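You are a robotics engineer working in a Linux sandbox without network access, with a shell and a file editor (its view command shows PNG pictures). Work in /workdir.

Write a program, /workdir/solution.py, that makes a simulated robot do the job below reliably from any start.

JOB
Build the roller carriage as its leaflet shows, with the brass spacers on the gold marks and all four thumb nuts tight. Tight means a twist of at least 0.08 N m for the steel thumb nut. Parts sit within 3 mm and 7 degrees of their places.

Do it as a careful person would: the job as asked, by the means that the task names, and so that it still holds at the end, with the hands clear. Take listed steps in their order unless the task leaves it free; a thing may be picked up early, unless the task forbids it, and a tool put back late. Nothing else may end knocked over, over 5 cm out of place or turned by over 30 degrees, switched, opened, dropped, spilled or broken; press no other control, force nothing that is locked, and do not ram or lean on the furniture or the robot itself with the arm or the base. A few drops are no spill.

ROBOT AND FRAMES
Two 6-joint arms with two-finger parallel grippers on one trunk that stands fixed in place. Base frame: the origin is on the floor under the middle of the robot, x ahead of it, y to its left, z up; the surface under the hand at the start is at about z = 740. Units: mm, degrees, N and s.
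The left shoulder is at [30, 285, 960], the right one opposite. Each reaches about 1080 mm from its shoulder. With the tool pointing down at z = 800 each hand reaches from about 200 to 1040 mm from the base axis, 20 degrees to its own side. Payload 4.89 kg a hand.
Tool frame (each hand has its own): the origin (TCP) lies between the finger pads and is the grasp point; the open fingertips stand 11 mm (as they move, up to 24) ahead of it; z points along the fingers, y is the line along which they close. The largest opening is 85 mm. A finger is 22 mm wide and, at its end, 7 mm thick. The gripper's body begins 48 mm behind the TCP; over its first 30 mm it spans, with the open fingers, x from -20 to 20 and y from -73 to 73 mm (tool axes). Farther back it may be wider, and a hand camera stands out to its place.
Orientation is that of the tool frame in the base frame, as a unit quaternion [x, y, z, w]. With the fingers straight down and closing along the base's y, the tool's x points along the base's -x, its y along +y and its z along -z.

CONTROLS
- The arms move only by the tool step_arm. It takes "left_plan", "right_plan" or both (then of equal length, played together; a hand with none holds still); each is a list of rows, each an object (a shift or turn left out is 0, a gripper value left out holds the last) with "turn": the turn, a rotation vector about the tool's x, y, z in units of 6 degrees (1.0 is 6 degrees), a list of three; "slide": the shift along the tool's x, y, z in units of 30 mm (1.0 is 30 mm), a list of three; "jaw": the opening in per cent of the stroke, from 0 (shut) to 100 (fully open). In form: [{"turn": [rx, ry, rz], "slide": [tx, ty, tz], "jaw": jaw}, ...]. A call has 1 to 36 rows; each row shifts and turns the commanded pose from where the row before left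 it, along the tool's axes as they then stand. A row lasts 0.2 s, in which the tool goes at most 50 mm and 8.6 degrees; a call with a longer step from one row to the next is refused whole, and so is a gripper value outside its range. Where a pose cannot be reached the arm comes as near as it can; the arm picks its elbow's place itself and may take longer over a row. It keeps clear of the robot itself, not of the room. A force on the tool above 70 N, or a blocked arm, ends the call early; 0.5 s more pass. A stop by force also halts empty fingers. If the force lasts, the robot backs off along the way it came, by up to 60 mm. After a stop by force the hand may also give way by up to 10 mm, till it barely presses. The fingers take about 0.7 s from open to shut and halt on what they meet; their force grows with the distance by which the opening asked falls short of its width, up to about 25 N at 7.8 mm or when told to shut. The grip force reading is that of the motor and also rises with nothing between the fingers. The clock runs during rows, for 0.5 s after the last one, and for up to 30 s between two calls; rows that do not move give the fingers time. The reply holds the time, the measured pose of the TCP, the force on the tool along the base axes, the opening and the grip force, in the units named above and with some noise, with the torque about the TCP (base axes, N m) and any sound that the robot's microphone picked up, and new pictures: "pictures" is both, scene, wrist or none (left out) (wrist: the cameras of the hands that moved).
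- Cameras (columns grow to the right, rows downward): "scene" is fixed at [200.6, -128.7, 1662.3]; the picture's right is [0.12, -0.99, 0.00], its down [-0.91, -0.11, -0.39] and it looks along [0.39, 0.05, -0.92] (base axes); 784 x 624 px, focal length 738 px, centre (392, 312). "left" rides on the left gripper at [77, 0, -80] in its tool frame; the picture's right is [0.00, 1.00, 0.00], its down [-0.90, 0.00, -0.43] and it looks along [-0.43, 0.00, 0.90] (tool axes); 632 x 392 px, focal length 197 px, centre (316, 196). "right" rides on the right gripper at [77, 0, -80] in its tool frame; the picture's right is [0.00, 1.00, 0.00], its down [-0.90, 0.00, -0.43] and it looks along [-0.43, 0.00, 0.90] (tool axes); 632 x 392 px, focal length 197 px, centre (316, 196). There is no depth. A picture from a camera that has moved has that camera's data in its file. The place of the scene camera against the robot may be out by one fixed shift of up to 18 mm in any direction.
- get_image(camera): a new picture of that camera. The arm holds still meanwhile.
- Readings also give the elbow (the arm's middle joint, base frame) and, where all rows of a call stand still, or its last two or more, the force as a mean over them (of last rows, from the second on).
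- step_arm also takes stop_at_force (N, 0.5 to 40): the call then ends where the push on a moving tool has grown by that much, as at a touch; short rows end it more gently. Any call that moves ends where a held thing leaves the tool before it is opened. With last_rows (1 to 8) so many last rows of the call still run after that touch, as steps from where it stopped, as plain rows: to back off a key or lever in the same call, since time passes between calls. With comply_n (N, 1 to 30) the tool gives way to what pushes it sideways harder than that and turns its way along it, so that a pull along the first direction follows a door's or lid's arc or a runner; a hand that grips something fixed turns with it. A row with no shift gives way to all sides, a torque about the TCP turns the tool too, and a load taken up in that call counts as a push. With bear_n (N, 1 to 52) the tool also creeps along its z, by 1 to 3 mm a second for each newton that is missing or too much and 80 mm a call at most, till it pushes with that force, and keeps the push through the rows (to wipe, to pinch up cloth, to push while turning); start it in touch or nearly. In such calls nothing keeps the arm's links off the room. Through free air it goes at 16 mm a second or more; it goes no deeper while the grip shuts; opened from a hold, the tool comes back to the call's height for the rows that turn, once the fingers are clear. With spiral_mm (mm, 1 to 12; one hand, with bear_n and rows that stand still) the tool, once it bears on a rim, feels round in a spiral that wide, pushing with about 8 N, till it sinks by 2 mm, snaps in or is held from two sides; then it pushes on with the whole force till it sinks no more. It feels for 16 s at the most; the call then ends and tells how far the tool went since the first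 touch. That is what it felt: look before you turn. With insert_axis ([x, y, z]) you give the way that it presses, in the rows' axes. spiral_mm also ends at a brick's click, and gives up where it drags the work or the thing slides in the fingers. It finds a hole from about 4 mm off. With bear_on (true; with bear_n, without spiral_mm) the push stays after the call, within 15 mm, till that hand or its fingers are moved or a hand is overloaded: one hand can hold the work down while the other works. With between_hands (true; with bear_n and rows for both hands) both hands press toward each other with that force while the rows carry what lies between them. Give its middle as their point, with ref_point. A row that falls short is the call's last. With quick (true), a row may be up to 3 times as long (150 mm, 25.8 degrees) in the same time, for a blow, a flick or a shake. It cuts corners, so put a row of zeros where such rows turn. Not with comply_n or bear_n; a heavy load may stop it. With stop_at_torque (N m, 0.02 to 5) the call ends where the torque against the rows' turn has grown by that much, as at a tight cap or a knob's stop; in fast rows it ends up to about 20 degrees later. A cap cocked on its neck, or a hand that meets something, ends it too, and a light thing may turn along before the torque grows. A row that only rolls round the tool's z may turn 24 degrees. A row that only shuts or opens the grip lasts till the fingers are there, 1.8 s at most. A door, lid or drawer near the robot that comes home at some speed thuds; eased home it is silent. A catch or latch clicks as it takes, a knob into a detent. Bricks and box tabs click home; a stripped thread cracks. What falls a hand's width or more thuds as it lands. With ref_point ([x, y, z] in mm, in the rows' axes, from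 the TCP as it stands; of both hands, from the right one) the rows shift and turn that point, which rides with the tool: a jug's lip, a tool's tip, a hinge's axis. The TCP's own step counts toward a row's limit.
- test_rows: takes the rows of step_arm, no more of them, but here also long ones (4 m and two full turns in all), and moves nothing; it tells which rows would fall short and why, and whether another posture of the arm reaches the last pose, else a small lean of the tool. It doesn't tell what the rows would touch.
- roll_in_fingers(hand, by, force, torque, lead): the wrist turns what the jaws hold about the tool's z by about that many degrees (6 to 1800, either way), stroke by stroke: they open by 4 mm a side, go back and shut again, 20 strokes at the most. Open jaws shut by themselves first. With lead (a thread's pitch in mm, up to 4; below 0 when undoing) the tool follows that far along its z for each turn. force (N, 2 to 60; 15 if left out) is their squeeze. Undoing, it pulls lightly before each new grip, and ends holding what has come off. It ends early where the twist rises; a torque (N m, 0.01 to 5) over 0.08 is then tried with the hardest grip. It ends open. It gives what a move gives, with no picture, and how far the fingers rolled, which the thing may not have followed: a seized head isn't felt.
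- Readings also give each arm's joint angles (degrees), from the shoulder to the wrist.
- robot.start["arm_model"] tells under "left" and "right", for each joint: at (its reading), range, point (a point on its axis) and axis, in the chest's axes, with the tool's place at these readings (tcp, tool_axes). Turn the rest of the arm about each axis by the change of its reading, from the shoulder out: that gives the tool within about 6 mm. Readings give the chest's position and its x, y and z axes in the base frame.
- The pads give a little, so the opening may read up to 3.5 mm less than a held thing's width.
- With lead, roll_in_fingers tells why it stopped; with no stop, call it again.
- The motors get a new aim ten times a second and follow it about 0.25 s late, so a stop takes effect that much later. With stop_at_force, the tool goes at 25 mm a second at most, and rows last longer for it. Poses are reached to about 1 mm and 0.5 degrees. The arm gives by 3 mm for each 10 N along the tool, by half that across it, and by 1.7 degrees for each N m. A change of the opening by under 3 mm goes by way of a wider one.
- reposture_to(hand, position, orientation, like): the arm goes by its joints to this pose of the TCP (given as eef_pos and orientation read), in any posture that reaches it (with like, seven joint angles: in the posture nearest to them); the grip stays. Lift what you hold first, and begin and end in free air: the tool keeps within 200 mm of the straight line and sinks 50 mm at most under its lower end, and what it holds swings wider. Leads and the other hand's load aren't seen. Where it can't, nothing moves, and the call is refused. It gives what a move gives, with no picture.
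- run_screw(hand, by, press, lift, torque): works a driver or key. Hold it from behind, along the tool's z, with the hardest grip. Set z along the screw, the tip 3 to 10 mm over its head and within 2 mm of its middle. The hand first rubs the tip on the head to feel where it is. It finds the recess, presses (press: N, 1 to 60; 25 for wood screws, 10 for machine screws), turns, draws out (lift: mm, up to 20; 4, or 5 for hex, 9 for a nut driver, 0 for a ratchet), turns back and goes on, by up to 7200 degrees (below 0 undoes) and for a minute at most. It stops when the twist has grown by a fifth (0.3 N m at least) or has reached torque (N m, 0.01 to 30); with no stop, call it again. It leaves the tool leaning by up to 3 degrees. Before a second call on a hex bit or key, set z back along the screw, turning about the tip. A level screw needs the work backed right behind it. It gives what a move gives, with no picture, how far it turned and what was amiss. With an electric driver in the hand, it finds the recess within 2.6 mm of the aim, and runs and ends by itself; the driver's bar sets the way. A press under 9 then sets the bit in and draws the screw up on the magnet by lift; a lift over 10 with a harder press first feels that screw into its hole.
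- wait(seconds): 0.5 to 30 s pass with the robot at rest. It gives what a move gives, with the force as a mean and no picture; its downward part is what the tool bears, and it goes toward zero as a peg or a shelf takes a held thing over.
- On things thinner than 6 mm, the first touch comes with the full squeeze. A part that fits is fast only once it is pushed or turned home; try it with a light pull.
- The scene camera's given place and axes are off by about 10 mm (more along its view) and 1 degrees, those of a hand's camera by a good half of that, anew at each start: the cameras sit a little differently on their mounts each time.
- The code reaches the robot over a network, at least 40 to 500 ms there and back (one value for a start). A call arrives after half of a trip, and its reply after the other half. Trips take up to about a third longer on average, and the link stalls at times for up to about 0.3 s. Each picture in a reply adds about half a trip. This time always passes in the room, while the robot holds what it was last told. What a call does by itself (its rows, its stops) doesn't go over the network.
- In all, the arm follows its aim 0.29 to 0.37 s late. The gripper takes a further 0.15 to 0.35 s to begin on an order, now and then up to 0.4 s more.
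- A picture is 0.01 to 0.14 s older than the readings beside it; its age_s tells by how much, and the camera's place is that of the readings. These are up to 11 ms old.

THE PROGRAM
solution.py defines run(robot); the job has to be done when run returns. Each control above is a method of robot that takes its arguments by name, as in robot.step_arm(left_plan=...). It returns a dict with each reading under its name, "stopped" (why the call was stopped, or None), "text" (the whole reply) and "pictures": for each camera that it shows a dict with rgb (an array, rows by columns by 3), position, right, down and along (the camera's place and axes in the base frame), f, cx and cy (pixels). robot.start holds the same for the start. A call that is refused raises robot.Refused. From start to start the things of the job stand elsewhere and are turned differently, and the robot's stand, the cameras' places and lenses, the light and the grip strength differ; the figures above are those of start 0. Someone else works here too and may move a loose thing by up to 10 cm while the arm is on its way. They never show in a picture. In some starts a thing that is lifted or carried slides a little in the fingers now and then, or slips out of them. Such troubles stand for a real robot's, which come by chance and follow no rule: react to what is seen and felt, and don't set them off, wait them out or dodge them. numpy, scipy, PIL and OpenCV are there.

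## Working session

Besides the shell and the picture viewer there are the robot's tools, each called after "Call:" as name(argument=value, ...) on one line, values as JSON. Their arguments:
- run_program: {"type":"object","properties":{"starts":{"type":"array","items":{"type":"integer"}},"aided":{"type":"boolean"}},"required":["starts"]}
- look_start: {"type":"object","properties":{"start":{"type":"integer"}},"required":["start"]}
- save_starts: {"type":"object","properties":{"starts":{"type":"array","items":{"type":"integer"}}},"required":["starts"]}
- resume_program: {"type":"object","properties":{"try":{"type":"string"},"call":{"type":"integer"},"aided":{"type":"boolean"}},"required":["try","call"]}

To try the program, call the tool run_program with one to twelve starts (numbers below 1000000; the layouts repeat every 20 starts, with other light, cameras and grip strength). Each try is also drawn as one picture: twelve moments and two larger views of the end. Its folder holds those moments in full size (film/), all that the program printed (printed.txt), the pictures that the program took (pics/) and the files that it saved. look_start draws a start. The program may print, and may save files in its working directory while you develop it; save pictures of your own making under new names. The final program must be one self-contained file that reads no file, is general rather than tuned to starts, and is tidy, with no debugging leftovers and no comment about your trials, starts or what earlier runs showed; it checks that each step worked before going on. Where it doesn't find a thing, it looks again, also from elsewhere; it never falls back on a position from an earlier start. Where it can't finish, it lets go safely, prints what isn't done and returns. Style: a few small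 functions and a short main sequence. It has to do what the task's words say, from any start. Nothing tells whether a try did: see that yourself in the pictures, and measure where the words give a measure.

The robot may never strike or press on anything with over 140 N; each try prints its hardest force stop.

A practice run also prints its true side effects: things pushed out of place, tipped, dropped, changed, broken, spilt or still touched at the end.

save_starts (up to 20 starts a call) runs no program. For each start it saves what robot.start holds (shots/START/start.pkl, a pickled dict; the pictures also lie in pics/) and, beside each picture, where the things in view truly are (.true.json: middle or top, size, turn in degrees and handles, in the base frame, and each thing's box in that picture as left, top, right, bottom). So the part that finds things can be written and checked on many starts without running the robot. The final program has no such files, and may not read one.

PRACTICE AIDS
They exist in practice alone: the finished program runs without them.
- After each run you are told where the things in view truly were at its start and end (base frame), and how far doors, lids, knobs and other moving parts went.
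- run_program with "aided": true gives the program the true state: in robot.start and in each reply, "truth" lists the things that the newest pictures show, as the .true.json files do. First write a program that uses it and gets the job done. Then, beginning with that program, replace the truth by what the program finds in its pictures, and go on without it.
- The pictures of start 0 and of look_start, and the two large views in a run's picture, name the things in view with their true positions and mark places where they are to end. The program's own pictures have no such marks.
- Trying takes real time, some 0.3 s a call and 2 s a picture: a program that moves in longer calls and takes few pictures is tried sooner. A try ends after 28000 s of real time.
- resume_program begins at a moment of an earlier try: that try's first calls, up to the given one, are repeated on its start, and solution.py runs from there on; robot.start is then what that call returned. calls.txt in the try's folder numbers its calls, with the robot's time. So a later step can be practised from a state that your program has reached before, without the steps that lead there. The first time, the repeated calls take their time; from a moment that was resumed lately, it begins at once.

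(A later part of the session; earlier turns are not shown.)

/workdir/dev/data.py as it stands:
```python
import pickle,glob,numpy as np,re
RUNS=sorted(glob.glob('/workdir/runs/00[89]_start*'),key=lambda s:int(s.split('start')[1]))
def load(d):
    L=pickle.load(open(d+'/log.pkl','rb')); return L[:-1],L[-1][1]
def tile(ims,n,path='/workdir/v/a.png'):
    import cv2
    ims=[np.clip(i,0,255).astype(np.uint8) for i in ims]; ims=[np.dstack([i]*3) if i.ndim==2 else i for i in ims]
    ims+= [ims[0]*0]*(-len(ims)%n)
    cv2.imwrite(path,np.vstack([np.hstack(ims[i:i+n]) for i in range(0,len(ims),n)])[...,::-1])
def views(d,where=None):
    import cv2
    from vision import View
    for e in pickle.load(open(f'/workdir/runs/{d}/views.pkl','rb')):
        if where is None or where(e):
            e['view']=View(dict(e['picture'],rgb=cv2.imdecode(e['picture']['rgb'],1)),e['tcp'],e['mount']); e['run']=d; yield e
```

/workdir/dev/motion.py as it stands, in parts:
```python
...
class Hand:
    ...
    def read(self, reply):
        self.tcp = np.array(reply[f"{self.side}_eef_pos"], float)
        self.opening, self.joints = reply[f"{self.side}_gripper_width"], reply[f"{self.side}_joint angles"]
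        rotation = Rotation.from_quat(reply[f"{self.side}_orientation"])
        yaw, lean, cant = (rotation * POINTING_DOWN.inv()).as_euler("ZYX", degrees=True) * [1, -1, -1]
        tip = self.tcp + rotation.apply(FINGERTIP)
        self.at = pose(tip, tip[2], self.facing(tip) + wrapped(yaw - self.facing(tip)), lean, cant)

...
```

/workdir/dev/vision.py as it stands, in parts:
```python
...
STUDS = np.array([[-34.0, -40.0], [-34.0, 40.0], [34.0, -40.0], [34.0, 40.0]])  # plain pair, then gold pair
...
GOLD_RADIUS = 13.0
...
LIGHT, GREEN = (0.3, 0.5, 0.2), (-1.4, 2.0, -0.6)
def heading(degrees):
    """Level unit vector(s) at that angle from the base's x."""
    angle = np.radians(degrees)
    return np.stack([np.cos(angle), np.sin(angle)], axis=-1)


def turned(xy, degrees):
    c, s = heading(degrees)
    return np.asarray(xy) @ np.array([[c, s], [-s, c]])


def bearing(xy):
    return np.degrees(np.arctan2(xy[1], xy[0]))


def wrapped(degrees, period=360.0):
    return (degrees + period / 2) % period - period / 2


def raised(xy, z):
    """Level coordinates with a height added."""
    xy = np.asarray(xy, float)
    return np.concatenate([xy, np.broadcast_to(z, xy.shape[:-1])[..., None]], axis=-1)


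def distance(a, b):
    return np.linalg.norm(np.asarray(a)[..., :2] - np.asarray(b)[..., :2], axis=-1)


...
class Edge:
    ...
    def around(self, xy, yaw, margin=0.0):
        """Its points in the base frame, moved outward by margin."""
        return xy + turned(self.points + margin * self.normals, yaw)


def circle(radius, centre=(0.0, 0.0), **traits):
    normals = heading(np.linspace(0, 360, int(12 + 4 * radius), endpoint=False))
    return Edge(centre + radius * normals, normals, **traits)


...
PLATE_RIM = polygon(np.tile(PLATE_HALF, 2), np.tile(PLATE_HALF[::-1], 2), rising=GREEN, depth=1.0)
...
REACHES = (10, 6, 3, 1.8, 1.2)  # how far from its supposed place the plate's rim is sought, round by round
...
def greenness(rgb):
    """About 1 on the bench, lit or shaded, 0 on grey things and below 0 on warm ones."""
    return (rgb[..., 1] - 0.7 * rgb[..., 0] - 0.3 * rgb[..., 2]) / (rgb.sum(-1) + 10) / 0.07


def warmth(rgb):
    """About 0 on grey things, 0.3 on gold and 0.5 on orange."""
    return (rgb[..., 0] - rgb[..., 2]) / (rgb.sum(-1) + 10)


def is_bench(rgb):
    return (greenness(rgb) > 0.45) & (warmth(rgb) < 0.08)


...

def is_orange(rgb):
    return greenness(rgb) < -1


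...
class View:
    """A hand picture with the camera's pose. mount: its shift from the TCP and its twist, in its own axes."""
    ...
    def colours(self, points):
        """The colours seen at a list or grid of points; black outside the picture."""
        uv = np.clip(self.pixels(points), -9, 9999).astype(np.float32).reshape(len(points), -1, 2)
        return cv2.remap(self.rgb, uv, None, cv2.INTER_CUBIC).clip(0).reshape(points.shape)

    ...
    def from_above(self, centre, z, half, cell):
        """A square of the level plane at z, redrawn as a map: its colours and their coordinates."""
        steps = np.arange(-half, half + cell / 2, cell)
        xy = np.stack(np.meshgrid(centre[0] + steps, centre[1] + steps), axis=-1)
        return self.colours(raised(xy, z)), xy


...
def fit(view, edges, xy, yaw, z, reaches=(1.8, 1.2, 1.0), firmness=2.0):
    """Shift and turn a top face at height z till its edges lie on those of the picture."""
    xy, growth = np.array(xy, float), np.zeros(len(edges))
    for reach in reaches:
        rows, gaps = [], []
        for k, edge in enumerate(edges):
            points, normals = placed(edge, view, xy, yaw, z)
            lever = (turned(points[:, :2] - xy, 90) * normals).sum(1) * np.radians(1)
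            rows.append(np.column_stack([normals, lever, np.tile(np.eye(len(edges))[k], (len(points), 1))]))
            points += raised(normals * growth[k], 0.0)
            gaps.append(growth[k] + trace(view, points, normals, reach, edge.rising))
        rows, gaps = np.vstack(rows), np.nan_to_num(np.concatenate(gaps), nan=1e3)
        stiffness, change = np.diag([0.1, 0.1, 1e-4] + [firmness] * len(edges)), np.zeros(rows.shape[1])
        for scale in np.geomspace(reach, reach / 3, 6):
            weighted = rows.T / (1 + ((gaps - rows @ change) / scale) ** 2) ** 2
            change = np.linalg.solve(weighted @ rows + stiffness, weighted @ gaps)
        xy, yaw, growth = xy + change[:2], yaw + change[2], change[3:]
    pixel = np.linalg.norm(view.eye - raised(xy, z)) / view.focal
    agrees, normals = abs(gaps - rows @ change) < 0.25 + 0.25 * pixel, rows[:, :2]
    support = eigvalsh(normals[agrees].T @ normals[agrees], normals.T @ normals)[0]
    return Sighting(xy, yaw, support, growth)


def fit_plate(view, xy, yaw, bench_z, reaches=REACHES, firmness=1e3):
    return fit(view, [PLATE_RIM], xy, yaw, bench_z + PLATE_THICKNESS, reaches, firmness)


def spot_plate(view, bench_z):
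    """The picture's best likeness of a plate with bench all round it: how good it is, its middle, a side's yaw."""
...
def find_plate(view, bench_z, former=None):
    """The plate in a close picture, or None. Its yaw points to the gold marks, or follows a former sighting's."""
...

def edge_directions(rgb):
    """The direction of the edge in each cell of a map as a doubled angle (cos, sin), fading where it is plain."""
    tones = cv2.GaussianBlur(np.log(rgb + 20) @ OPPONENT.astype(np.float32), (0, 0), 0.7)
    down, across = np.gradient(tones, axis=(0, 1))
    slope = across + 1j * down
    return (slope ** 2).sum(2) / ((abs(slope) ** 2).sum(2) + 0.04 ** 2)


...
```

View /workdir/runs/032_start213/film.png

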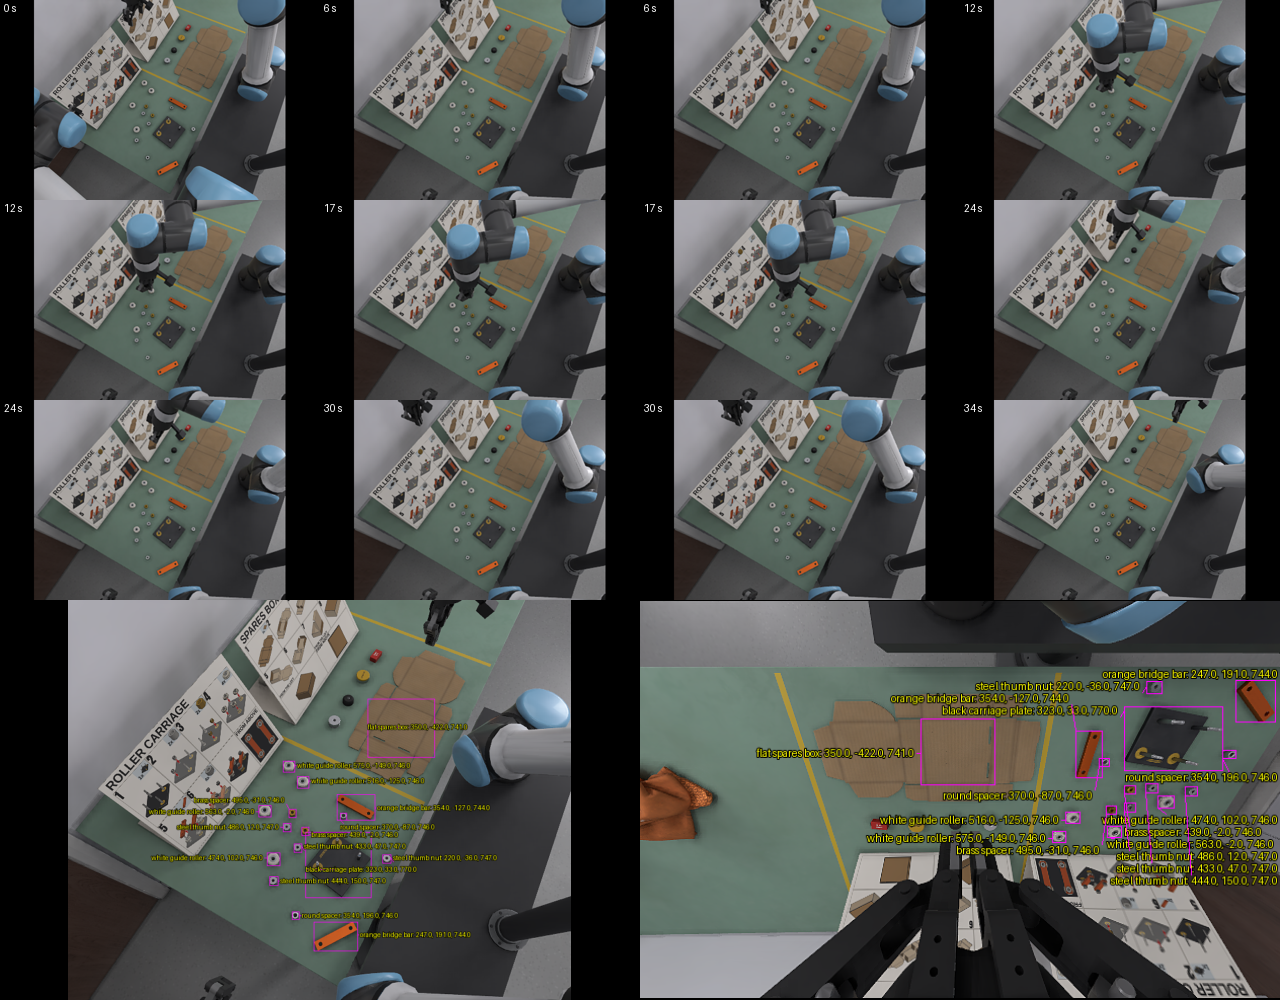

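View /workdir/runs/032_start219/film.png

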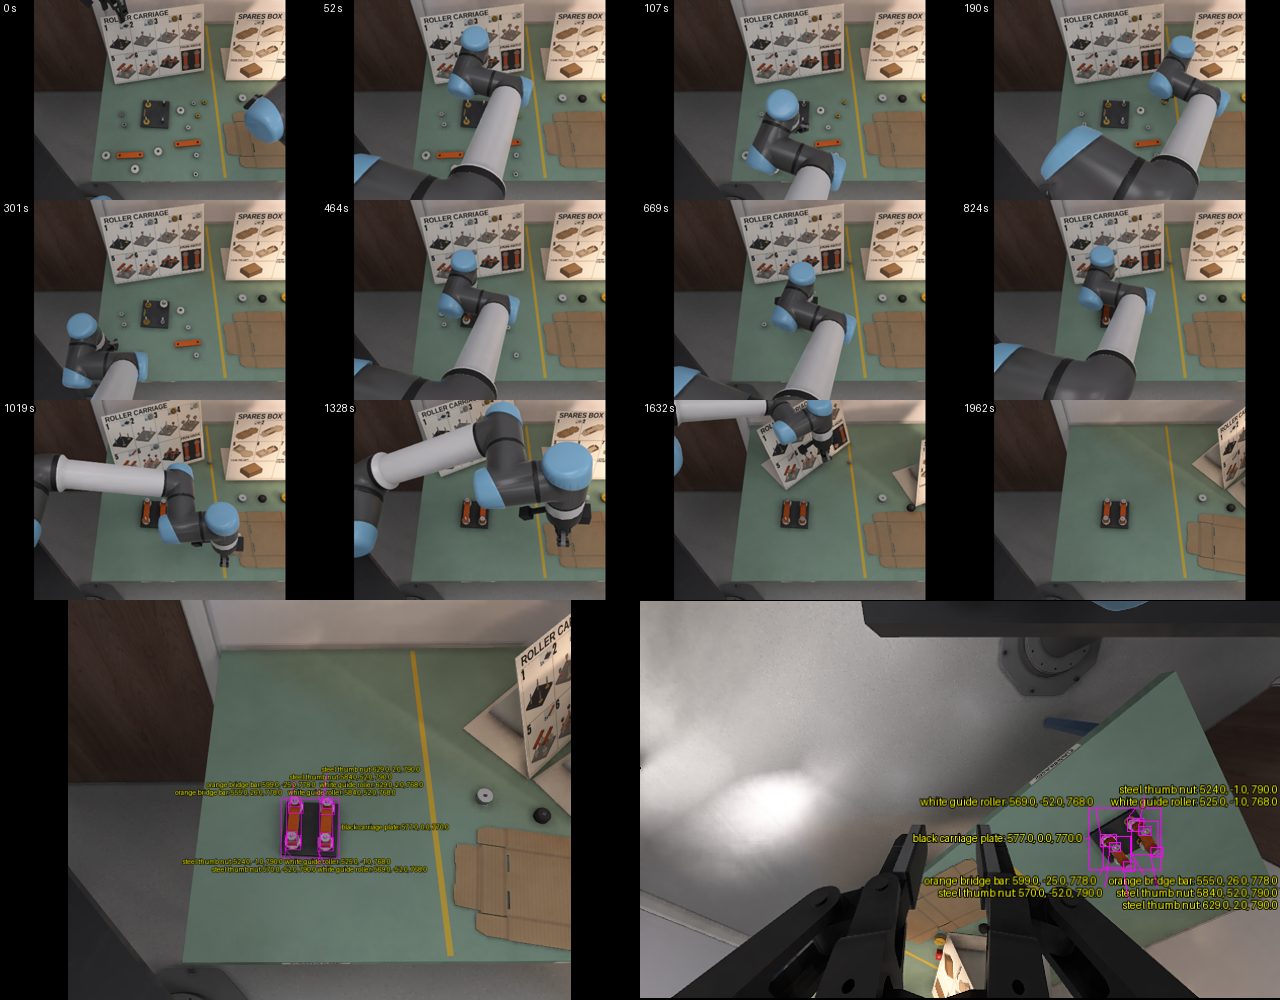

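```bash
cd /workdir; cat runs/032_start213/pics/007_right.json; cat > dev/pics.py <<'E'
import json,glob,cv2,numpy as np
from vision import *
def pic(path,mount=None):
    j=json.load(open(path.replace('.png','.json')))
    return j, cv2.imread(path)[...,::-1]
E
python3 - <<'E'
import cv2,numpy as np
ims=[cv2.imread(f'/workdir/runs/032_start213/pics/{n:03d}_right.png') for n in (7,10,14,18)]
cv2.imwrite('/workdir/v/a.png',np.vstack([np.hstack(ims[:2]),np.hstack(ims[2:])]))
E
ls dev
```

```text
{"position": [356.5, -0.6, 1170.4], "right": [0.0007, 1.0, 0.0004], "down": [0.9025, -0.0008, 0.4306], "along": [0.4306, 0.0001, -0.9025], "f": 196.6, "cx": 316.0, "cy": 196.0, "age_s": 0.047}base.py
build.py
cal0.py
cal1.py
cal2.py
data.py
ev.sh
final_v1.py
final_v2.py
hooks.py
job.py
job_v1.py
lf.sh
lg.sh
look.py
motion.py
motion_v1.py
pics.py
sup.py
t1.py
t10.py
t11.py
t12.py
t13.py
t14.py
t15.py
t16.py
t17.py
t18.py
t19.py
t2.py
t20.py
t21.py
t22.py
t23.py
t24.py
t3.py
t4.py
t5.py
t6.py
t7.py
t8.py
t9.py
vis0.py
vision.py
vision_old.py
x_feel.py
x_motion.py
x_notight.py
x_probe.py
x_short.py
x_slid.py
x_stage.py
x_stats.py
x_tip.py
```

View /workdir/v/a.png

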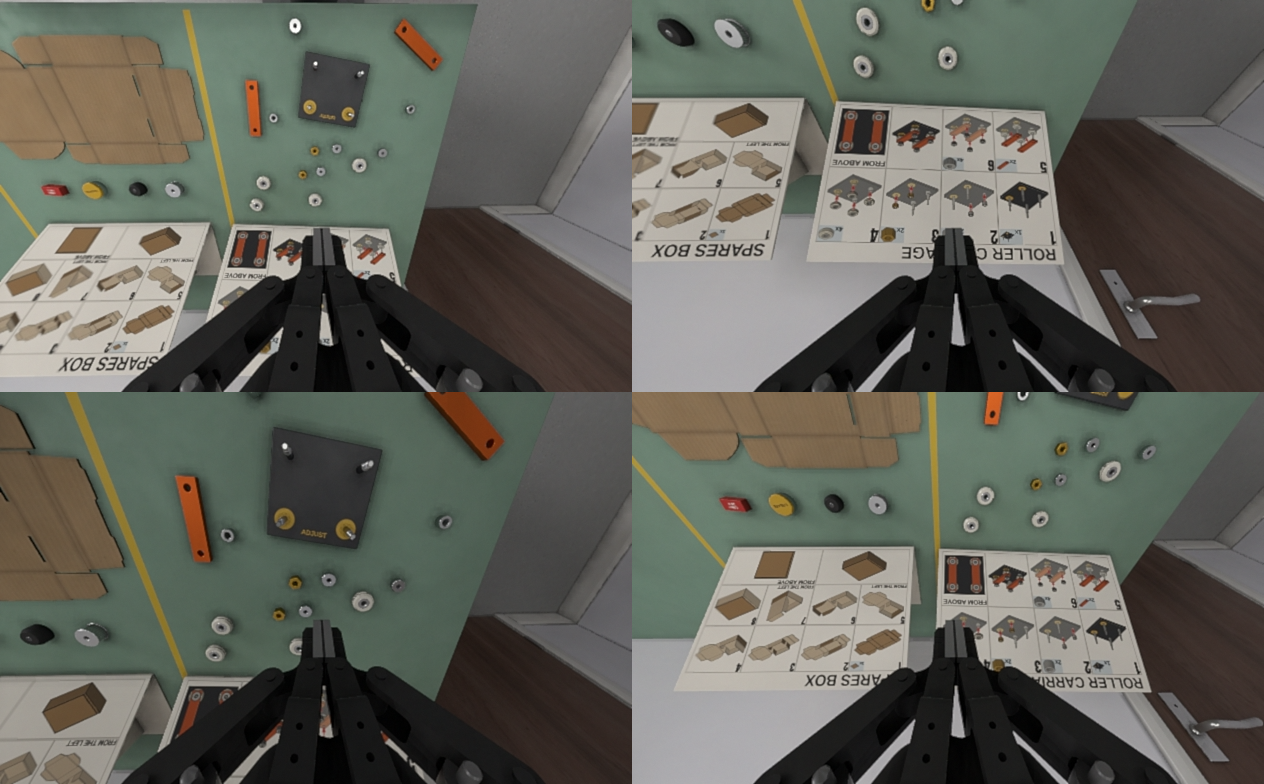

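```bash
cd /workdir; cat > dev/pics.py <<'E'
import json,glob,cv2,numpy as np
from vision import *
def pic(path,mount=None):
    j=json.load(open(path.replace('.png','.json')))
    j['rgb']=cv2.imread(path)[...,::-1]
    A=np.array([j['right'],j['down'],j['along']]).T   # camera axes in base
    C=np.array([[0,1,0],[-0.9025,0,-0.4306],[-0.4306,0,0.9025]]).T  # camera axes in tool
    R=A@C.T
    tcp=np.array(j['position'])-R@np.array([77,0,-80.])
    v=View(j,tcp,mount); v.R=R
    return v
E
cat > dev/t30.py <<'E'
from pics import *
np.set_printoptions(suppress=True,precision=2)
for n in (7,10,14,18):
    v=pic(f'/workdir/runs/032_start213/pics/{n:03d}_right.png')
    print(n,v.tcp,spot_plate(v,740))
    if n==14:
        _,m,y=spot_plate(v,740)
        for t in (0,90):
            p=fit_plate(v,m,y+t,740,firmness=2); print(p)
            rings = p.xy + turned(STUDS[:, None] + circle(0.7 * GOLD_RADIUS).points, p.yaw)
            w=warmth(v.colours(raised(rings, 750))); print((w>0.12).mean(1),np.median(w,1))
        print(find_plate(v,740))
        print(v.colours(raised(np.array([m,m+(0,100),m+(20,20)]),750)))
E
python3 dev/t30.py
```

```text
7 [ 433.49   -0.62 1090.41] (np.float32(0.83106655), array([340.49,  29.38]), 80)
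10 [ 608.71   -1.77 1090.95] (np.float32(0.3086089), array([608.71, 310.23]), 5)
14 [413.23  29.28 914.75] (np.float32(0.8224767), array([335.23,  35.28]), 80)
Sighting(xy=array([330.5 ,  35.56]), yaw=np.float64(80.57351728413573), support=np.float64(0.4117647058823534), growth=array([-0.84]), kind=None, awry=False, ground=0, turns=0)
[0.85 0.   0.88 0.  ] [ 0.19 -0.03  0.19 -0.03]
Sighting(xy=array([337.99,  34.15]), yaw=np.float64(176.27032848464157), support=np.float64(0.10294117647058817), growth=array([-0.08]), kind=None, awry=False, ground=0, turns=0)
[0.52 0.52 0.   0.  ] [ 0.14  0.13 -0.03 -0.02]
None
[[ 57.77  62.26  62.51]
 [ 99.15 127.44 112.35]
 [ 55.17  59.54  60.48]]
18 [ 518.33 -199.58 1089.85] (np.float32(0.37070855), array([ 707.33, -166.58]), 0)
```

```bash
cd /workdir; cat > dev/t31.py <<'E'
from pics import *
from data import tile
np.set_printoptions(suppress=True,precision=2,linewidth=200)
v=pic(f'/workdir/runs/032_start213/pics/014_right.png')
_,m,y=spot_plate(v,740)
ims=[]
for t in (0,90):
    for r in range(1,6): print(fit_plate(v,m,y+t,740,REACHES[:r],firmness=2))
    p=fit_plate(v,m,y+t,740,firmness=2)
    rgb,xy=v.from_above(m,749,100,1/3); rgb=rgb.copy()
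    for q in PLATE_RIM.around(p.xy,p.yaw): cv2.circle(rgb,tuple(((q-xy[0,0])*3).round().astype(int)),1,(255,0,0))
    ims.append(rgb)
tile(ims,2)
E
python3 dev/t31.py | cut -c1-150
```

```text
Sighting(xy=array([330.52,  35.63]), yaw=np.float64(80.63420151168701), support=np.float64(0.47058823529411753), growth=array([-0.71]), kind=None, awr
Sighting(xy=array([330.48,  35.58]), yaw=np.float64(80.64883759802093), support=np.float64(0.4558823529411766), growth=array([-0.7]), kind=None, awry=
Sighting(xy=array([330.51,  35.6 ]), yaw=np.float64(80.61103589399173), support=np.float64(0.4705882352941177), growth=array([-0.71]), kind=None, awry
Sighting(xy=array([330.56,  35.56]), yaw=np.float64(80.55697311308943), support=np.float64(0.4117647058823533), growth=array([-0.89]), kind=None, awry
Sighting(xy=array([330.5 ,  35.56]), yaw=np.float64(80.57351728413573), support=np.float64(0.4117647058823534), growth=array([-0.84]), kind=None, awry
Sighting(xy=array([337.99,  34.28]), yaw=np.float64(170.54948581026542), support=np.float64(0.8529411764705882), growth=array([-4.48]), kind=None, awr
Sighting(xy=array([338.03,  34.34]), yaw=np.float64(170.55209494685099), support=np.float64(0.9166666666666664), growth=array([-4.49]), kind=None, awr
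Sighting(xy=array([338.02,  34.35]), yaw=np.float64(170.5586904390916), support=np.float64(0.838235294117647), growth=array([-4.47]), kind=None, awry=
Sighting(xy=array([338.05,  34.33]), yaw=np.float64(170.56072239385767), support=np.float64(0.6176470588235299), growth=array([-4.5]), kind=None, awry
Sighting(xy=array([337.99,  34.15]), yaw=np.float64(176.27032848464157), support=np.float64(0.10294117647058817), growth=array([-0.08]), kind=None, aw
```

View /workdir/v/a.png

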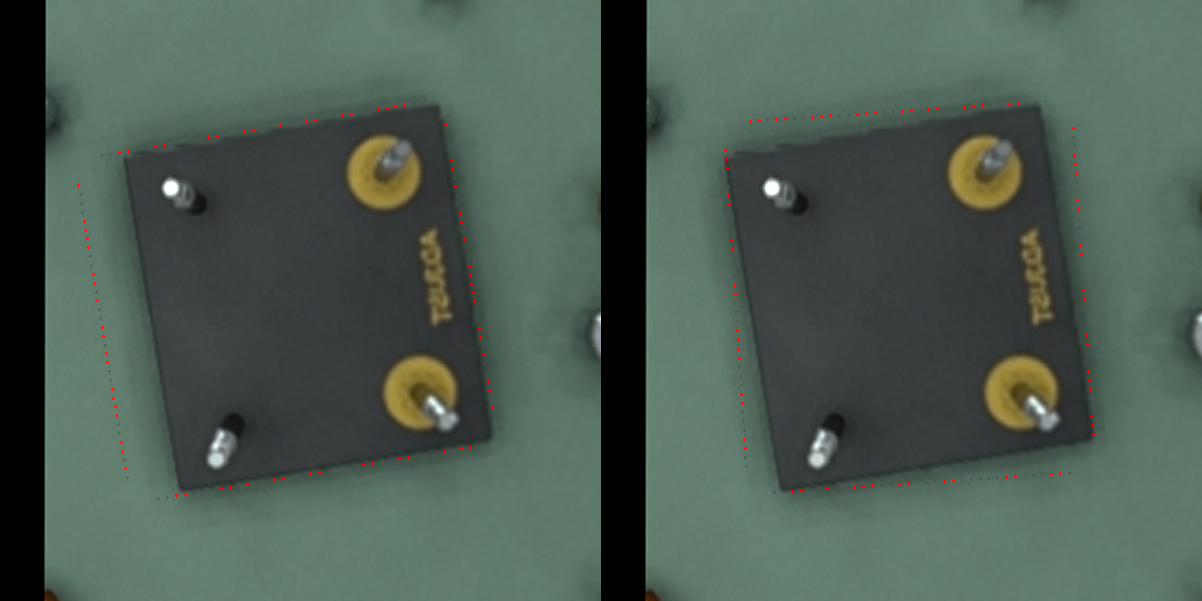

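```bash
cd /workdir; cat > dev/t32.py <<'E'
from pics import *
import sys,os
np.set_printoptions(suppress=True,precision=0,linewidth=200)
out=[]
for f in sorted(glob.glob('/workdir/runs/032_start219/pics/*t.png'),key=lambda s:int(os.path.basename(s).split('_')[0])):
    v=pic(f)
    yaw,lean,c=(Rotation.from_matrix(v.R)*Rotation.from_quat([0,1,0,0]).inv()).as_euler('ZYX',degrees=True)*[1,-1,-1]
    out.append(f"{os.path.basename(f)[:-4].replace('_right','r').replace('_left','l')} {v.tcp[0]:.0f},{v.tcp[1]:.0f},{v.tcp[2]-24:.0f} y{yaw:.0f} l{lean:.0f}")
print(len(out)); print(' | '.join(out[62:]))
E
python3 dev/t32.py; grep -h "< calibrate" runs/0*/log.txt | sed 's/.*calibrate \[\[//; s/\].*//' | python3 -c "
import sys,numpy as np
a=np.array([l.split() for l in sys.stdin],float); a=np.unique(a.round(0),axis=0); print(len(a),a.mean(0).round(1),a.std(0).round(1),a.min(0),a.max(0))"
```

```text
227
315r 629,-141,810 y30 l0 | 318r 630,-141,770 y30 l0 | 328r 651,-0,899 y0 l-0 | 333r 631,0,812 y41 l-0 | 341r 567,-242,810 y20 l0 | 344r 565,-242,769 y20 l0 | 351r 631,1,815 y41 l-0 | 358r 632,1,811 y41 l-0 | 363r 632,1,811 y41 l-0 | 410r 477,98,813 y50 l0 | 413r 475,97,770 y50 l0 | 420r 571,-52,815 y-49 l0 | 427r 571,-52,812 y-49 l0 | 432r 570,-51,812 y-49 l0 | 478r 449,56,811 y50 l-0 | 481r 448,54,770 y50 l-0 | 488r 586,52,813 y41 l0 | 498r 586,52,812 y41 l0 | 502r 585,51,812 y41 l0 | 548r 641,-42,875 y34 l8 | 550r 560,-123,878 y32 l8 | 552r 721,-1,874 y33 l8 | 554r 479,-201,875 y28 l8 | 556r 798,42,876 y32 l8 | 558r 518,157,875 y52 l8 | 560r 803,-238,876 y14 l8 | 562r 436,79,875 y53 l8 | 565r 643,-359,874 y7 l8 | 567r 876,-162,876 y18 l8 | 569r 363,-7,876 y55 l8 | 571r 555,275,874 y55 l8 | 573r 951,-41,873 y24 l27 | 579l 646,1,900 y0 l-0 | 581l 563,85,834 y50 l-0 | 583l 564,59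,813 y100 l0 | 585l 638,7,831 y30 l-0 | 587l 591,-3,857 y-20 l18 | 590l 622,-40,832 y-70 l0 | 592l 532,-35,813 y-140 l-0 | 594l 526,-65,836 y-80 l0 | 596l 910,77,826 y104 l-0 | 598l 910,77,826 y104 l-0 | 611l 636,-40,875 y-38 l8 | 613l 676,-155,876 y-43 l8 | 615l 556,82,875 y-34 l8 | 617l 797,39,877 y-27 l8 | 620l 595,-317,875 y-54 l14 | 625r 800,-199,878 y17 l8 | 627r 441,-204,875 y31 l8 | 629r 395,71,875 y56 l8 | 631r 434,153,874 y58 l8 | 633r 877,-42,878 y26 l12 | 638l 906,95,878 y107 l-0 | 640l 906,95,878 y107 l-0 | 654l 638,-40,872 y-38 l8 | 656l 678,-121,873 y-41 l8 | 658l 555,77,869 y-34 l8 | 660l 713,-197,871 y-43 l12 | 662l 477,-239,872 y-58 l8 | 664l 837,-1,872 y-29 l8 | 666l 518,-322,870 y-58 l8 | 671r 643,-365,878 y7 l8 | 673r 439,111,878 y56 l8 | 675r 403,-130,878 y42 l8 | 677r 841,-246,880 y14 l8 | 680r 479,189,880 y57 l8 | 682r 914,-80,879 y23 l16 | 687l 906,95,875 y107 l-0 | 689l 906,95,875 y107 l-0 | 703l 637,-38,874 y-38 l8 | 705l 676,-159,874 y-43 l8 | 707l 560,85,874 y-34 l8 | 710l 798,42,875 y-27 l8 | 712l 597,-317,874 y-53 l14 | 717r 788,-202,878 y17 l8 | 719r 432,-83,878 y42 l8 | 721r 430,116,879 y55 l8 | 723r 872,-44,880 y25 l12 | 725r 472,195,877 y56 l8 | 727r 354,-158,876 y41 l8 | 729r 632,-439,876 y-2 l8 | 731r 512,276,878 y57 l8 | 733r 908,-282,882 y9 l8 | 738l 597,362,875 y-6 l8 | 744r 991,-5,872 y24 l33 | 749l 906,93,879 y107 l-0 | 751l 906,93,879 y107 l-0 | 762l 638,-38,878 y-38 l8 | 764l 679,-156,877 y-43 l8 | 766l 556,79,876 y-34 l8 | 768l 801,41,878 y-27 l8 | 770l 594,-314,878 y-54 l14 | 776r 796,-204,872 y17 l8 | 778r 437,-203,872 y30 l8 | 780r 437,115,874 y55 l8 | 782r 874,-45,871 y25 l12 | 784r 478,195,875 y56 l8 | 786r 356,34,876 y57 l8 | 788r 638,-444,873 y-2 l8 | 790r 518,274,876 y57 l8 | 792r 918,-284,873 y9 l8 | 797l 602,359,879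 y-7 l8 | 803r 988,-2,874 y24 l33 | 808l 909,87,851 y108 l-0 | 810l 909,87,851 y108 l-0 | 821l 637,-42,876 y-38 l8 | 823l 677,-159,876 y-43 l8 | 825l 554,79,875 y-34 l8 | 827l 793,32,876 y-27 l8 | 829l 593,-318,875 y-54 l14 | 834r 798,-200,876 y17 l8 | 836r 438,-200,875 y30 l8 | 839r 403,80,876 y56 l8 | 841r 443,160,877 y57 l8 | 843r 875,-40,873 y25 l12 | 845r 519,238,877 y55 l8 | 847r 640,-440,876 y-2 l8 | 849r 921,-279,872 y9 l8 | 851r 563,319,876 y56 l10 | 853r 990,-2,874 y24 l33 | 855r 993,-237,875 y11 l23 | 857r 237,-42,878 y65 l8 | 862l 636,400,888 y-2 l9 | 865l 651,0,899 y-0 l-0 | 868l 638,-39,874 y2 l8 | 870l 711,-199,874 y-3 l13 | 872l 516,-118,878 y-10 l8 | 874l 755,-3,878 y9 l8 | 876l 594,-281,874 y-12 l8 | 879l 556,199,878 y16 l8 | 884r 838,-162,876 y59 l8 | 886r 440,119,877 y95 l8 | 888r 402,-45,875 y88 l8 | 890r 879,-42,876 y65 l13 | 895l 896,98,921 y105 l-0 | 897l 896,98,921 y105 l-0 | 912l 638,-38,872 y-38 l8 | 914l 677,-158,871 y-43 l8 | 916l 553,81,872 y-34 l8 | 918l 795,44,870 y-27 l8 | 921l 595,-312,871 y-54 l14 | 926r 795,-196,873 y16 l8 | 928r 435,-197,875 y30 l8 | 930r 394,79,874 y56 l8 | 932r 438,159,875 y57 l8 | 934r 874,-41,875 y25 l12 | 936r 480,239,875 y57 l8 | 938r 636,-435,878 y-2 l8 | 940r 913,-276,875 y9 l8 | 942r 562,319,874 y56 l10 | 944r 988,-1,870 y24 l33 | 946r 990,-237,870 y11 l23 | 949r 888,-203,827 y-117 l0 | 951r 888,-203,827 y-117 l0 | 973r 638,-42,874 y33 l8 | 975r 797,-120,877 y22 l8 | 978r 864,-288,824 y-122 l0 | 981r 780,-110,811 y20 l-0 | 984r 779,-109,768 y20 l-0 | 1011r 637,-42,875 y33 l8 | 1015r 740,-136,810 y20 l0 | 1018r 739,-136,770 y20 l0 | 1025r 524,1,813 y131 l0 | 1036r 525,-0,811 y131 l0 | 1040r 525,-2,811 y131 l0
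99 [ 4.000e-01 -3.540e+01 -1.052e+02 -1.000e-01  1.000e-01 -0.000e+00] [3.4 3.6 6.  0.4 0.4 0.4] [ -10.  -47. -120.   -1.   -1.   -1.] [  7. -28. -90.   1.   1.   1.]
```

```bash
cd /workdir; cat > dev/sheet.py <<'E'
import cv2,numpy as np,sys,glob
run=sys.argv[1]; ims=[]
for n in sys.argv[2:]:
    f=[g for g in glob.glob(f'/workdir/runs/{run}/pics/{int(n):03d}_*.png')][0]
    im=cv2.imread(f); cv2.putText(im,n,(5,20),0,0.7,(0,0,255),2); ims.append(im)
ims+=[ims[0]*0]*(len(ims)%2)
cv2.imwrite('/workdir/v/a.png',np.vstack([np.hstack(ims[i:i+2]) for i in range(0,len(ims),2)]))
E
ls runs/032_start219/pics | head -14 | tr '\n' ' '; python3 dev/sheet.py 032_start219 7 10 560 567 573 596
```

```text
000_left.json 000_left.png 000_right.json 000_right.png 000_scene.json 000_scene.png 007_right.json 007_right.png 010_right.json 010_right.png 014_right.json 014_right.png 016_right.json 016_right.png 
```

View /workdir/v/a.png

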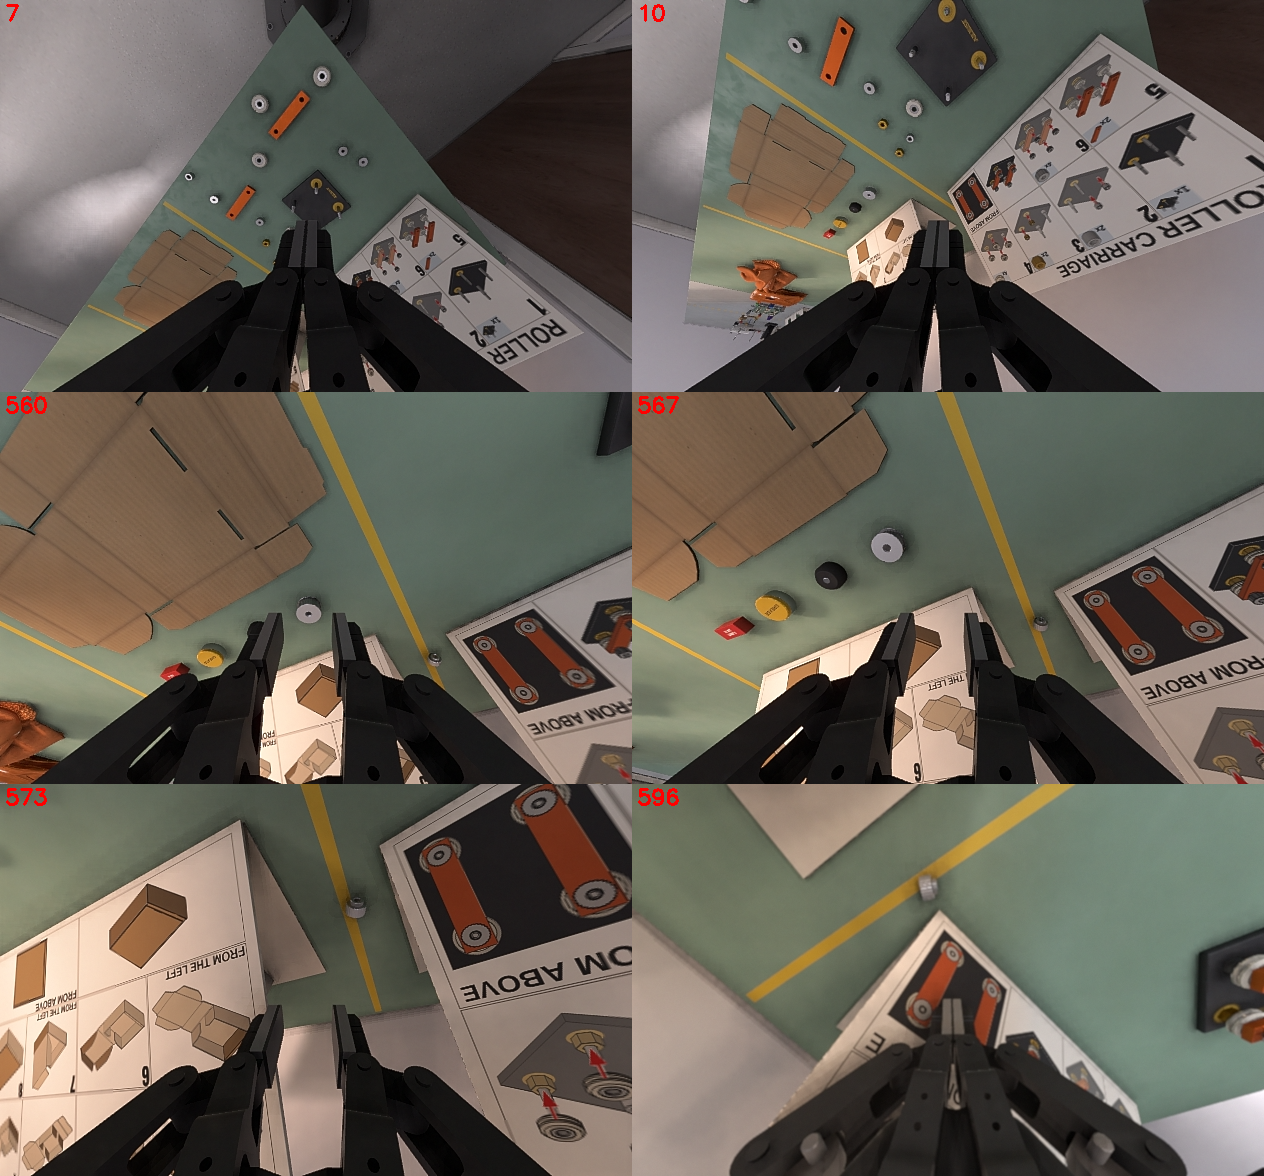

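```bash
cd /workdir; cat > dev/t33.py <<'E'
import pickle,glob,json,numpy as np
from vision import *
T={}
for d in sorted(glob.glob('/workdir/runs/02[2-6]_start*')):
    n=int(d.split('start')[1])%20
    if n in T: continue
    try: L=pickle.load(open(d+'/views.pkl','rb'))
    except Exception: continue
    things={}
    for e in L[:3]:
        for t in e['truth'] or []: things[(t['name'],*np.round(np.array(t['centre'][:2])/8))]=t
    for e in L:
        for t in e['truth'] or []:
            if 'leaf' in t['name'] or 'spare ' in t['name'] or 'pulley' in t['name']: things[t['name']]=t
    if things: T[n]=list(things.values())
pickle.dump(T,open('/workdir/dev/layouts.pkl','wb'))
for n in sorted(T):
    lf=[t for t in T[n] if t['name']=='roller carriage leaflet'][0]
    f=lambda t: (turned(np.array(t['centre'][:2])-lf['centre'][:2],-lf['yaw']))
    bl=[f(t).round() for t in T[n] if 'box leaflet' in t['name']][:1]
    P=np.array([f(t) for t in T[n] if any(k in t['name'] for k in ('spacer','guide','bar','nut'))])
    print(n,lf['centre'][:2],lf['yaw'],lf['size'][:2],'plate',[f(t).round() for t in T[n] if 'plate' in t['name']][0],'parts',P.min(0).round(),P.max(0).round(),bl,[f(t).round() for t in T[n] if 'pulley' in t['name']][:1])
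E
python3 dev/t33.py | sed 's/array//g'
```

```text
0 [780.0, 191.0] -41.0 [420.0, 193.0] plate [ -99. -333.] parts [-224. -490.] [ 189. -179.] [] [([ 358., -232.])]
1 [786.0, 177.0] -29.0 [420.0, 193.0] plate [ -72. -234.] parts [-355. -497.] [ 164. -167.] [] []
2 [902.0, 270.0] -39.0 [420.0, 193.0] plate [ -87. -324.] parts [-254. -522.] [ 156. -152.] [] []
3 [763.0, 261.0] -44.0 [420.0, 193.0] plate [  -7. -279.] parts [-228. -484.] [ 160. -160.] [] []
4 [833.0, 224.0] -39.0 [420.0, 193.0] plate [  54. -294.] parts [-226. -481.] [ 261. -145.] [] [([ 334., -254.])]
5 [903.0, 189.0] -50.0 [420.0, 193.0] plate [  54. -239.] parts [-264. -526.] [ 259. -154.] [] []
6 [799.0, 166.0] -45.0 [420.0, 193.0] plate [  13. -249.] parts [-255. -507.] [ 226. -174.] [] [([ 342., -202.])]
7 [873.0, 164.0] -42.0 [420.0, 193.0] plate [ -84. -273.] parts [-250. -515.] [ 191. -136.] [] []
8 [840.0, 350.0] -39.0 [420.0, 193.0] plate [ -85. -332.] parts [-264. -505.] [ 129. -129.] [] [([ 319., -246.])]
9 [819.0, 236.0] -32.0 [420.0, 193.0] plate [  19. -312.] parts [-268. -523.] [ 173. -220.] [] [([ 319., -296.])]
10 [747.0, 310.0] -53.0 [420.0, 193.0] plate [ 146. -312.] parts [-109. -532.] [ 331. -163.] [] [([ 408., -162.])]
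11 [907.0, 222.0] -57.0 [420.0, 193.0] plate [  40. -318.] parts [-125. -533.] [ 283. -128.] [] [([ 393., -140.])]
12 [844.0, -64.0] -96.0 [420.0, 193.0] plate [  46. -266.] parts [-165. -526.] [ 251. -142.] [] [([ 396., -174.])]
13 [740.0, -15.0] -93.0 [420.0, 193.0] plate [ -26. -419.] parts [-191. -518.] [ 142. -158.] [] [([ 336., -193.])]
14 [800.0, 150.0] -48.0 [420.0, 193.0] plate [  -7. -307.] parts [-130. -487.] [ 252. -141.] [] []
15 [818.0, 279.0] -51.0 [420.0, 193.0] plate [ -63. -428.] parts [-183. -440.] [ 265. -185.] [] [([ 377., -157.])]
16 [739.0, 290.0] -43.0 [420.0, 193.0] plate [  -8. -303.] parts [-211. -479.] [ 240. -191.] [] [([ 366., -210.])]
17 [864.0, 278.0] -38.0 [420.0, 193.0] plate [  -5. -279.] parts [-271. -509.] [158. -99.] [] []
18 [915.0, 188.0] -52.0 [420.0, 193.0] plate [ -45. -310.] parts [-207. -512.] [ 249. -179.] [] []
19 [781.0, 197.0] -35.0 [420.0, 193.0] plate [ -53. -276.] parts [-275. -552.] [ 167. -254.] [] [([ 334., -274.])]
```

```bash
cd /workdir; cat > dev/first.py <<'E'
from pics import *
import os,pickle
LAY=pickle.load(open('/workdir/dev/layouts.pkl','rb'))
def firsts(n=3):
    seen={}
    for d in sorted(glob.glob('/workdir/runs/0*_start*'),reverse=True):
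        s=int(d.split('start')[1].split('_')[0])
        fs=sorted((f for f in glob.glob(d+'/pics/*right.png') if '/000' not in f),key=lambda f:int(os.path.basename(f).split('_')[0]))[:n]
        if s in seen or len(fs)<n: continue
        vs=[pic(f) for f in fs]
        if distance(vs[0].tcp,(430,0))<15 and distance(vs[1].tcp,(605,0))<15: seen[s]=vs; yield s,vs
def true(s,name): return [t for t in LAY[s%20] if name in t['name']][0]
E
cat > dev/t34.py <<'E'
from first import *
np.set_printoptions(suppress=True,precision=2,linewidth=200)
rows=[];sc=[]
for s,vs in firsts():
    lf=true(s,'roller carriage leaflet'); pl=true(s,'plate')
    pts=np.array(lf['centre'][:2])+turned([(x,y) for x in range(-180,100,10) for y in range(-75,0,10)],lf['yaw'])
    c=vs[1].colours(raised(pts,740)); c=c[(c@LIGHT)>np.percentile(c@LIGHT,50)]
    rows.append([s,np.median(c@LIGHT),np.median(warmth(c)),np.median(greenness(c))])
    g=[spot_plate(v,740) for v in vs[:2]]
    sc.append([s,max([a for a,m,_ in g if distance(m,pl['centre'])<40],default=0),max([a for a,m,_ in g if distance(m,pl['centre'])>40],default=0)])
r=np.array(rows); print(len(r)); print(np.percentile(r[:,1:],[0,2,10,50,90,98,100],axis=0)); print(r[np.argsort(r[:,1])[:6]])
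sc=np.array(sc); print(sc[np.argsort(sc[:,1])[:6]],sc[np.argsort(-sc[:,2])[:6]])
E
python3 dev/t34.py
```

```text
95
[[154.62  -0.02   0.14]
 [156.5   -0.01   0.18]
 [161.94  -0.     0.2 ]
 [176.19   0.     0.24]
 [188.44   0.01   0.26]
 [192.49   0.02   0.28]
 [197.66   0.03   0.35]]
[[214.   154.62   0.     0.23]
 [ 32.   156.49  -0.     0.23]
 [200.   156.5    0.     0.24]
 [ 38.   156.73  -0.     0.25]
 [ 71.   157.93  -0.     0.24]
 [ 21.   158.19   0.01   0.18]]
[[219.     0.72   0.  ]
 [ 34.     0.74   0.  ]
 [ 74.     0.75   0.  ]
 [ 19.     0.75   0.  ]
 [ 59.     0.75   0.  ]
 [ 12.     0.78   0.  ]] [[45.    0.81  0.64]
 [65.    0.8   0.61]
 [25.    0.8   0.54]
 [20.    0.84  0.33]
 [55.    0.86  0.32]
 [53.    0.88  0.31]]
```

```bash
cd /workdir; python3 - <<'E'
p='dev/vision.py'; s=open(p).read()
s=s.replace("stiffness, change = np.diag([0.1, 0.1, 1e-4] + [firmness] * len(edges)), np.zeros(rows.shape[1])",
"stiffness, change = np.diag([0.1, 0.1, 1e-4] + [firmness] * len(edges)), np.r_[0, 0, 0, growth]")
s=s.replace('''def is_orange(rgb):''','''def is_paper(rgb):
    return ~is_bench(rgb) & (warmth(rgb) < 0.1) & (rgb @ LIGHT > 135)


def is_orange(rgb):''')
s=s.replace('''def edge_directions(rgb):''','''def find_leaflets(paper, grid, plate):
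    """From a map of the paper around the plate: the lines behind which the leaflets stand, as (point, normal)."""
    sheets = ndimage.binary_opening(ndimage.binary_fill_holes(ndimage.binary_closing(paper, iterations=2)), iterations=7)
    cells, lines = grid[sheets & (distance(grid, plate.xy) < 600)], []
    while len(cells):
        point = cells[distance(cells, plate.xy) < distance(cells, plate.xy).min() + 25].mean(0)
        normal = heading(bearing(point - plate.xy))
        lines.append((point - 10 * normal, normal))
        cells = cells[(cells - point) @ normal < -30]
    return lines


def edge_directions(rgb):''')
open(p,'w').write(s)
E
cat > dev/t35.py <<'E'
from first import *
from data import tile
import sys
np.set_printoptions(suppress=True,precision=0,linewidth=200)
ims={};out=[]
for s,vs in firsts():
    lf=true(s,'roller carriage leaflet'); pl=true(s,'plate')
    bare=paper=False
    for v in vs[:3]:
        rgb,grid=v.from_above((600,0),740,600,5)
        bare|=ndimage.binary_erosion(is_bench(rgb),iterations=3); paper|=is_paper(rgb)
    plate=find_plate(vs[2],740)
    if not plate: print('NO PLATE',s); continue
    if abs(wrapped(plate.yaw-pl['yaw']))>5: print('YAW',s,plate.yaw,pl['yaw'])
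    L=find_leaflets(paper&~bare,grid,plate)
    depth=lambda xy: np.max([(xy-p)@n for p,n in L],axis=0)
    foot=np.array(lf['centre'][:2])+turned([(x,-96) for x in (-210,0,210)],lf['yaw'])
    P=np.array([t['centre'][:2] for t in LAY[s%20] if any(k in t['name'] for k in ('spacer','guide','bar','nut'))])
    out.append((s%20,s,len(L),*((foot-L[0][0])@L[0][1]),depth(P).max()))
    im=np.dstack([paper*200,bare*150,(depth(grid)>0)*160]).astype(np.uint8)
    for q in np.vstack([P,foot]): cv2.circle(im,tuple(((q-grid[0,0])/5).round().astype(int)),2,(255,255,255),-1)
    cv2.putText(im,str(s),(2,14),0,0.5,(255,255,255)); ims[s]=im
o=np.array(sorted(out)); bad=o[(abs(o[:,3:6]).max(1)>25)|(o[:,6]>-10)]
print(len(o),np.percentile(o[:,2:],[0,10,50,90,100],axis=0)); print(bad)
pick=list(dict.fromkeys([int(b) for b in bad[:,1]][:10]+list({s%20:s for s in ims}.values())))[:20]
tile([ims[s] for s in pick],5)
E
python3 dev/t35.py
```

```text
95 [[   1. -506. -457. -599.  -96.]
 [   2. -331. -367. -376.  -76.]
 [   2.    1.   -1.   -2.  -40.]
 [   3.   64.   83.   99.   55.]
 [   5.  159.  229.  344.  230.]]
[[   0.    0.    3. -353. -362. -371.   32.]
 [   0.   20.    3. -447. -457. -467.  -63.]
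 [   0.   40.    2.   66.   96.  126.   19.]
 [   0.   60.    5. -334. -415. -496.  -28.]
 [   0.  200.    3.  159.  145.  131.   77.]
 [   2.    2.    2. -423. -448. -473.  -20.]
 [   2.   22.    2.   12.   20.   28.  -40.]
 [   2.   62.    2.  110.  167.  225.   90.]
 [   2.  202.    2.   85.  122.  160.   51.]
 [   8.    8.    3. -325. -351. -377.   57.]
 [   8.   28.    3. -406. -406. -405.    3.]
 [   8.   48.    2.   68.   96.  124.   33.]
 [   8.   68.    3. -445. -452. -459.  -44.]
 [   8.  208.    2.  114.  229.  344.  230.]
 [   9.    9.    4.   -7.   -6.   -6.   61.]
 [   9.  209.    4.   -4.   -6.   -8.  111.]
 [  10.   30.    2.   40.   37.   34.  -32.]
 [  10.   70.    2.  144.  147.  150.   81.]
 [  11.   51.    2.   92.  106.  120.   90.]
 [  11.   71.    3.  115.  141.  167.  140.]
 [  11.  211.    2.   72.  114.  156.  133.]
 [  13.   13.    2. -192. -391. -590.  -65.]
 [  13.   53.    2. -168. -370. -572.  -67.]
 [  13.   73.    2. -201. -400. -599.  -65.]
 [  14.   74.    2.   61.   64.   68.   18.]
 [  15.   15.    2. -506. -364. -222.    3.]
 [  15.   35.    2. -470. -423. -375.  -73.]
 [  15.   55.    2. -477. -429. -381.  -79.]
 [  15.  215.    2. -490. -338. -186.   24.]
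 [  17.   17.    3.   10.    7.    3.    8.]
 [  17.   57.    3.    2.    5.    8.   -2.]
 [  17.  217.    2.    3.    3.    2.   -0.]]
```

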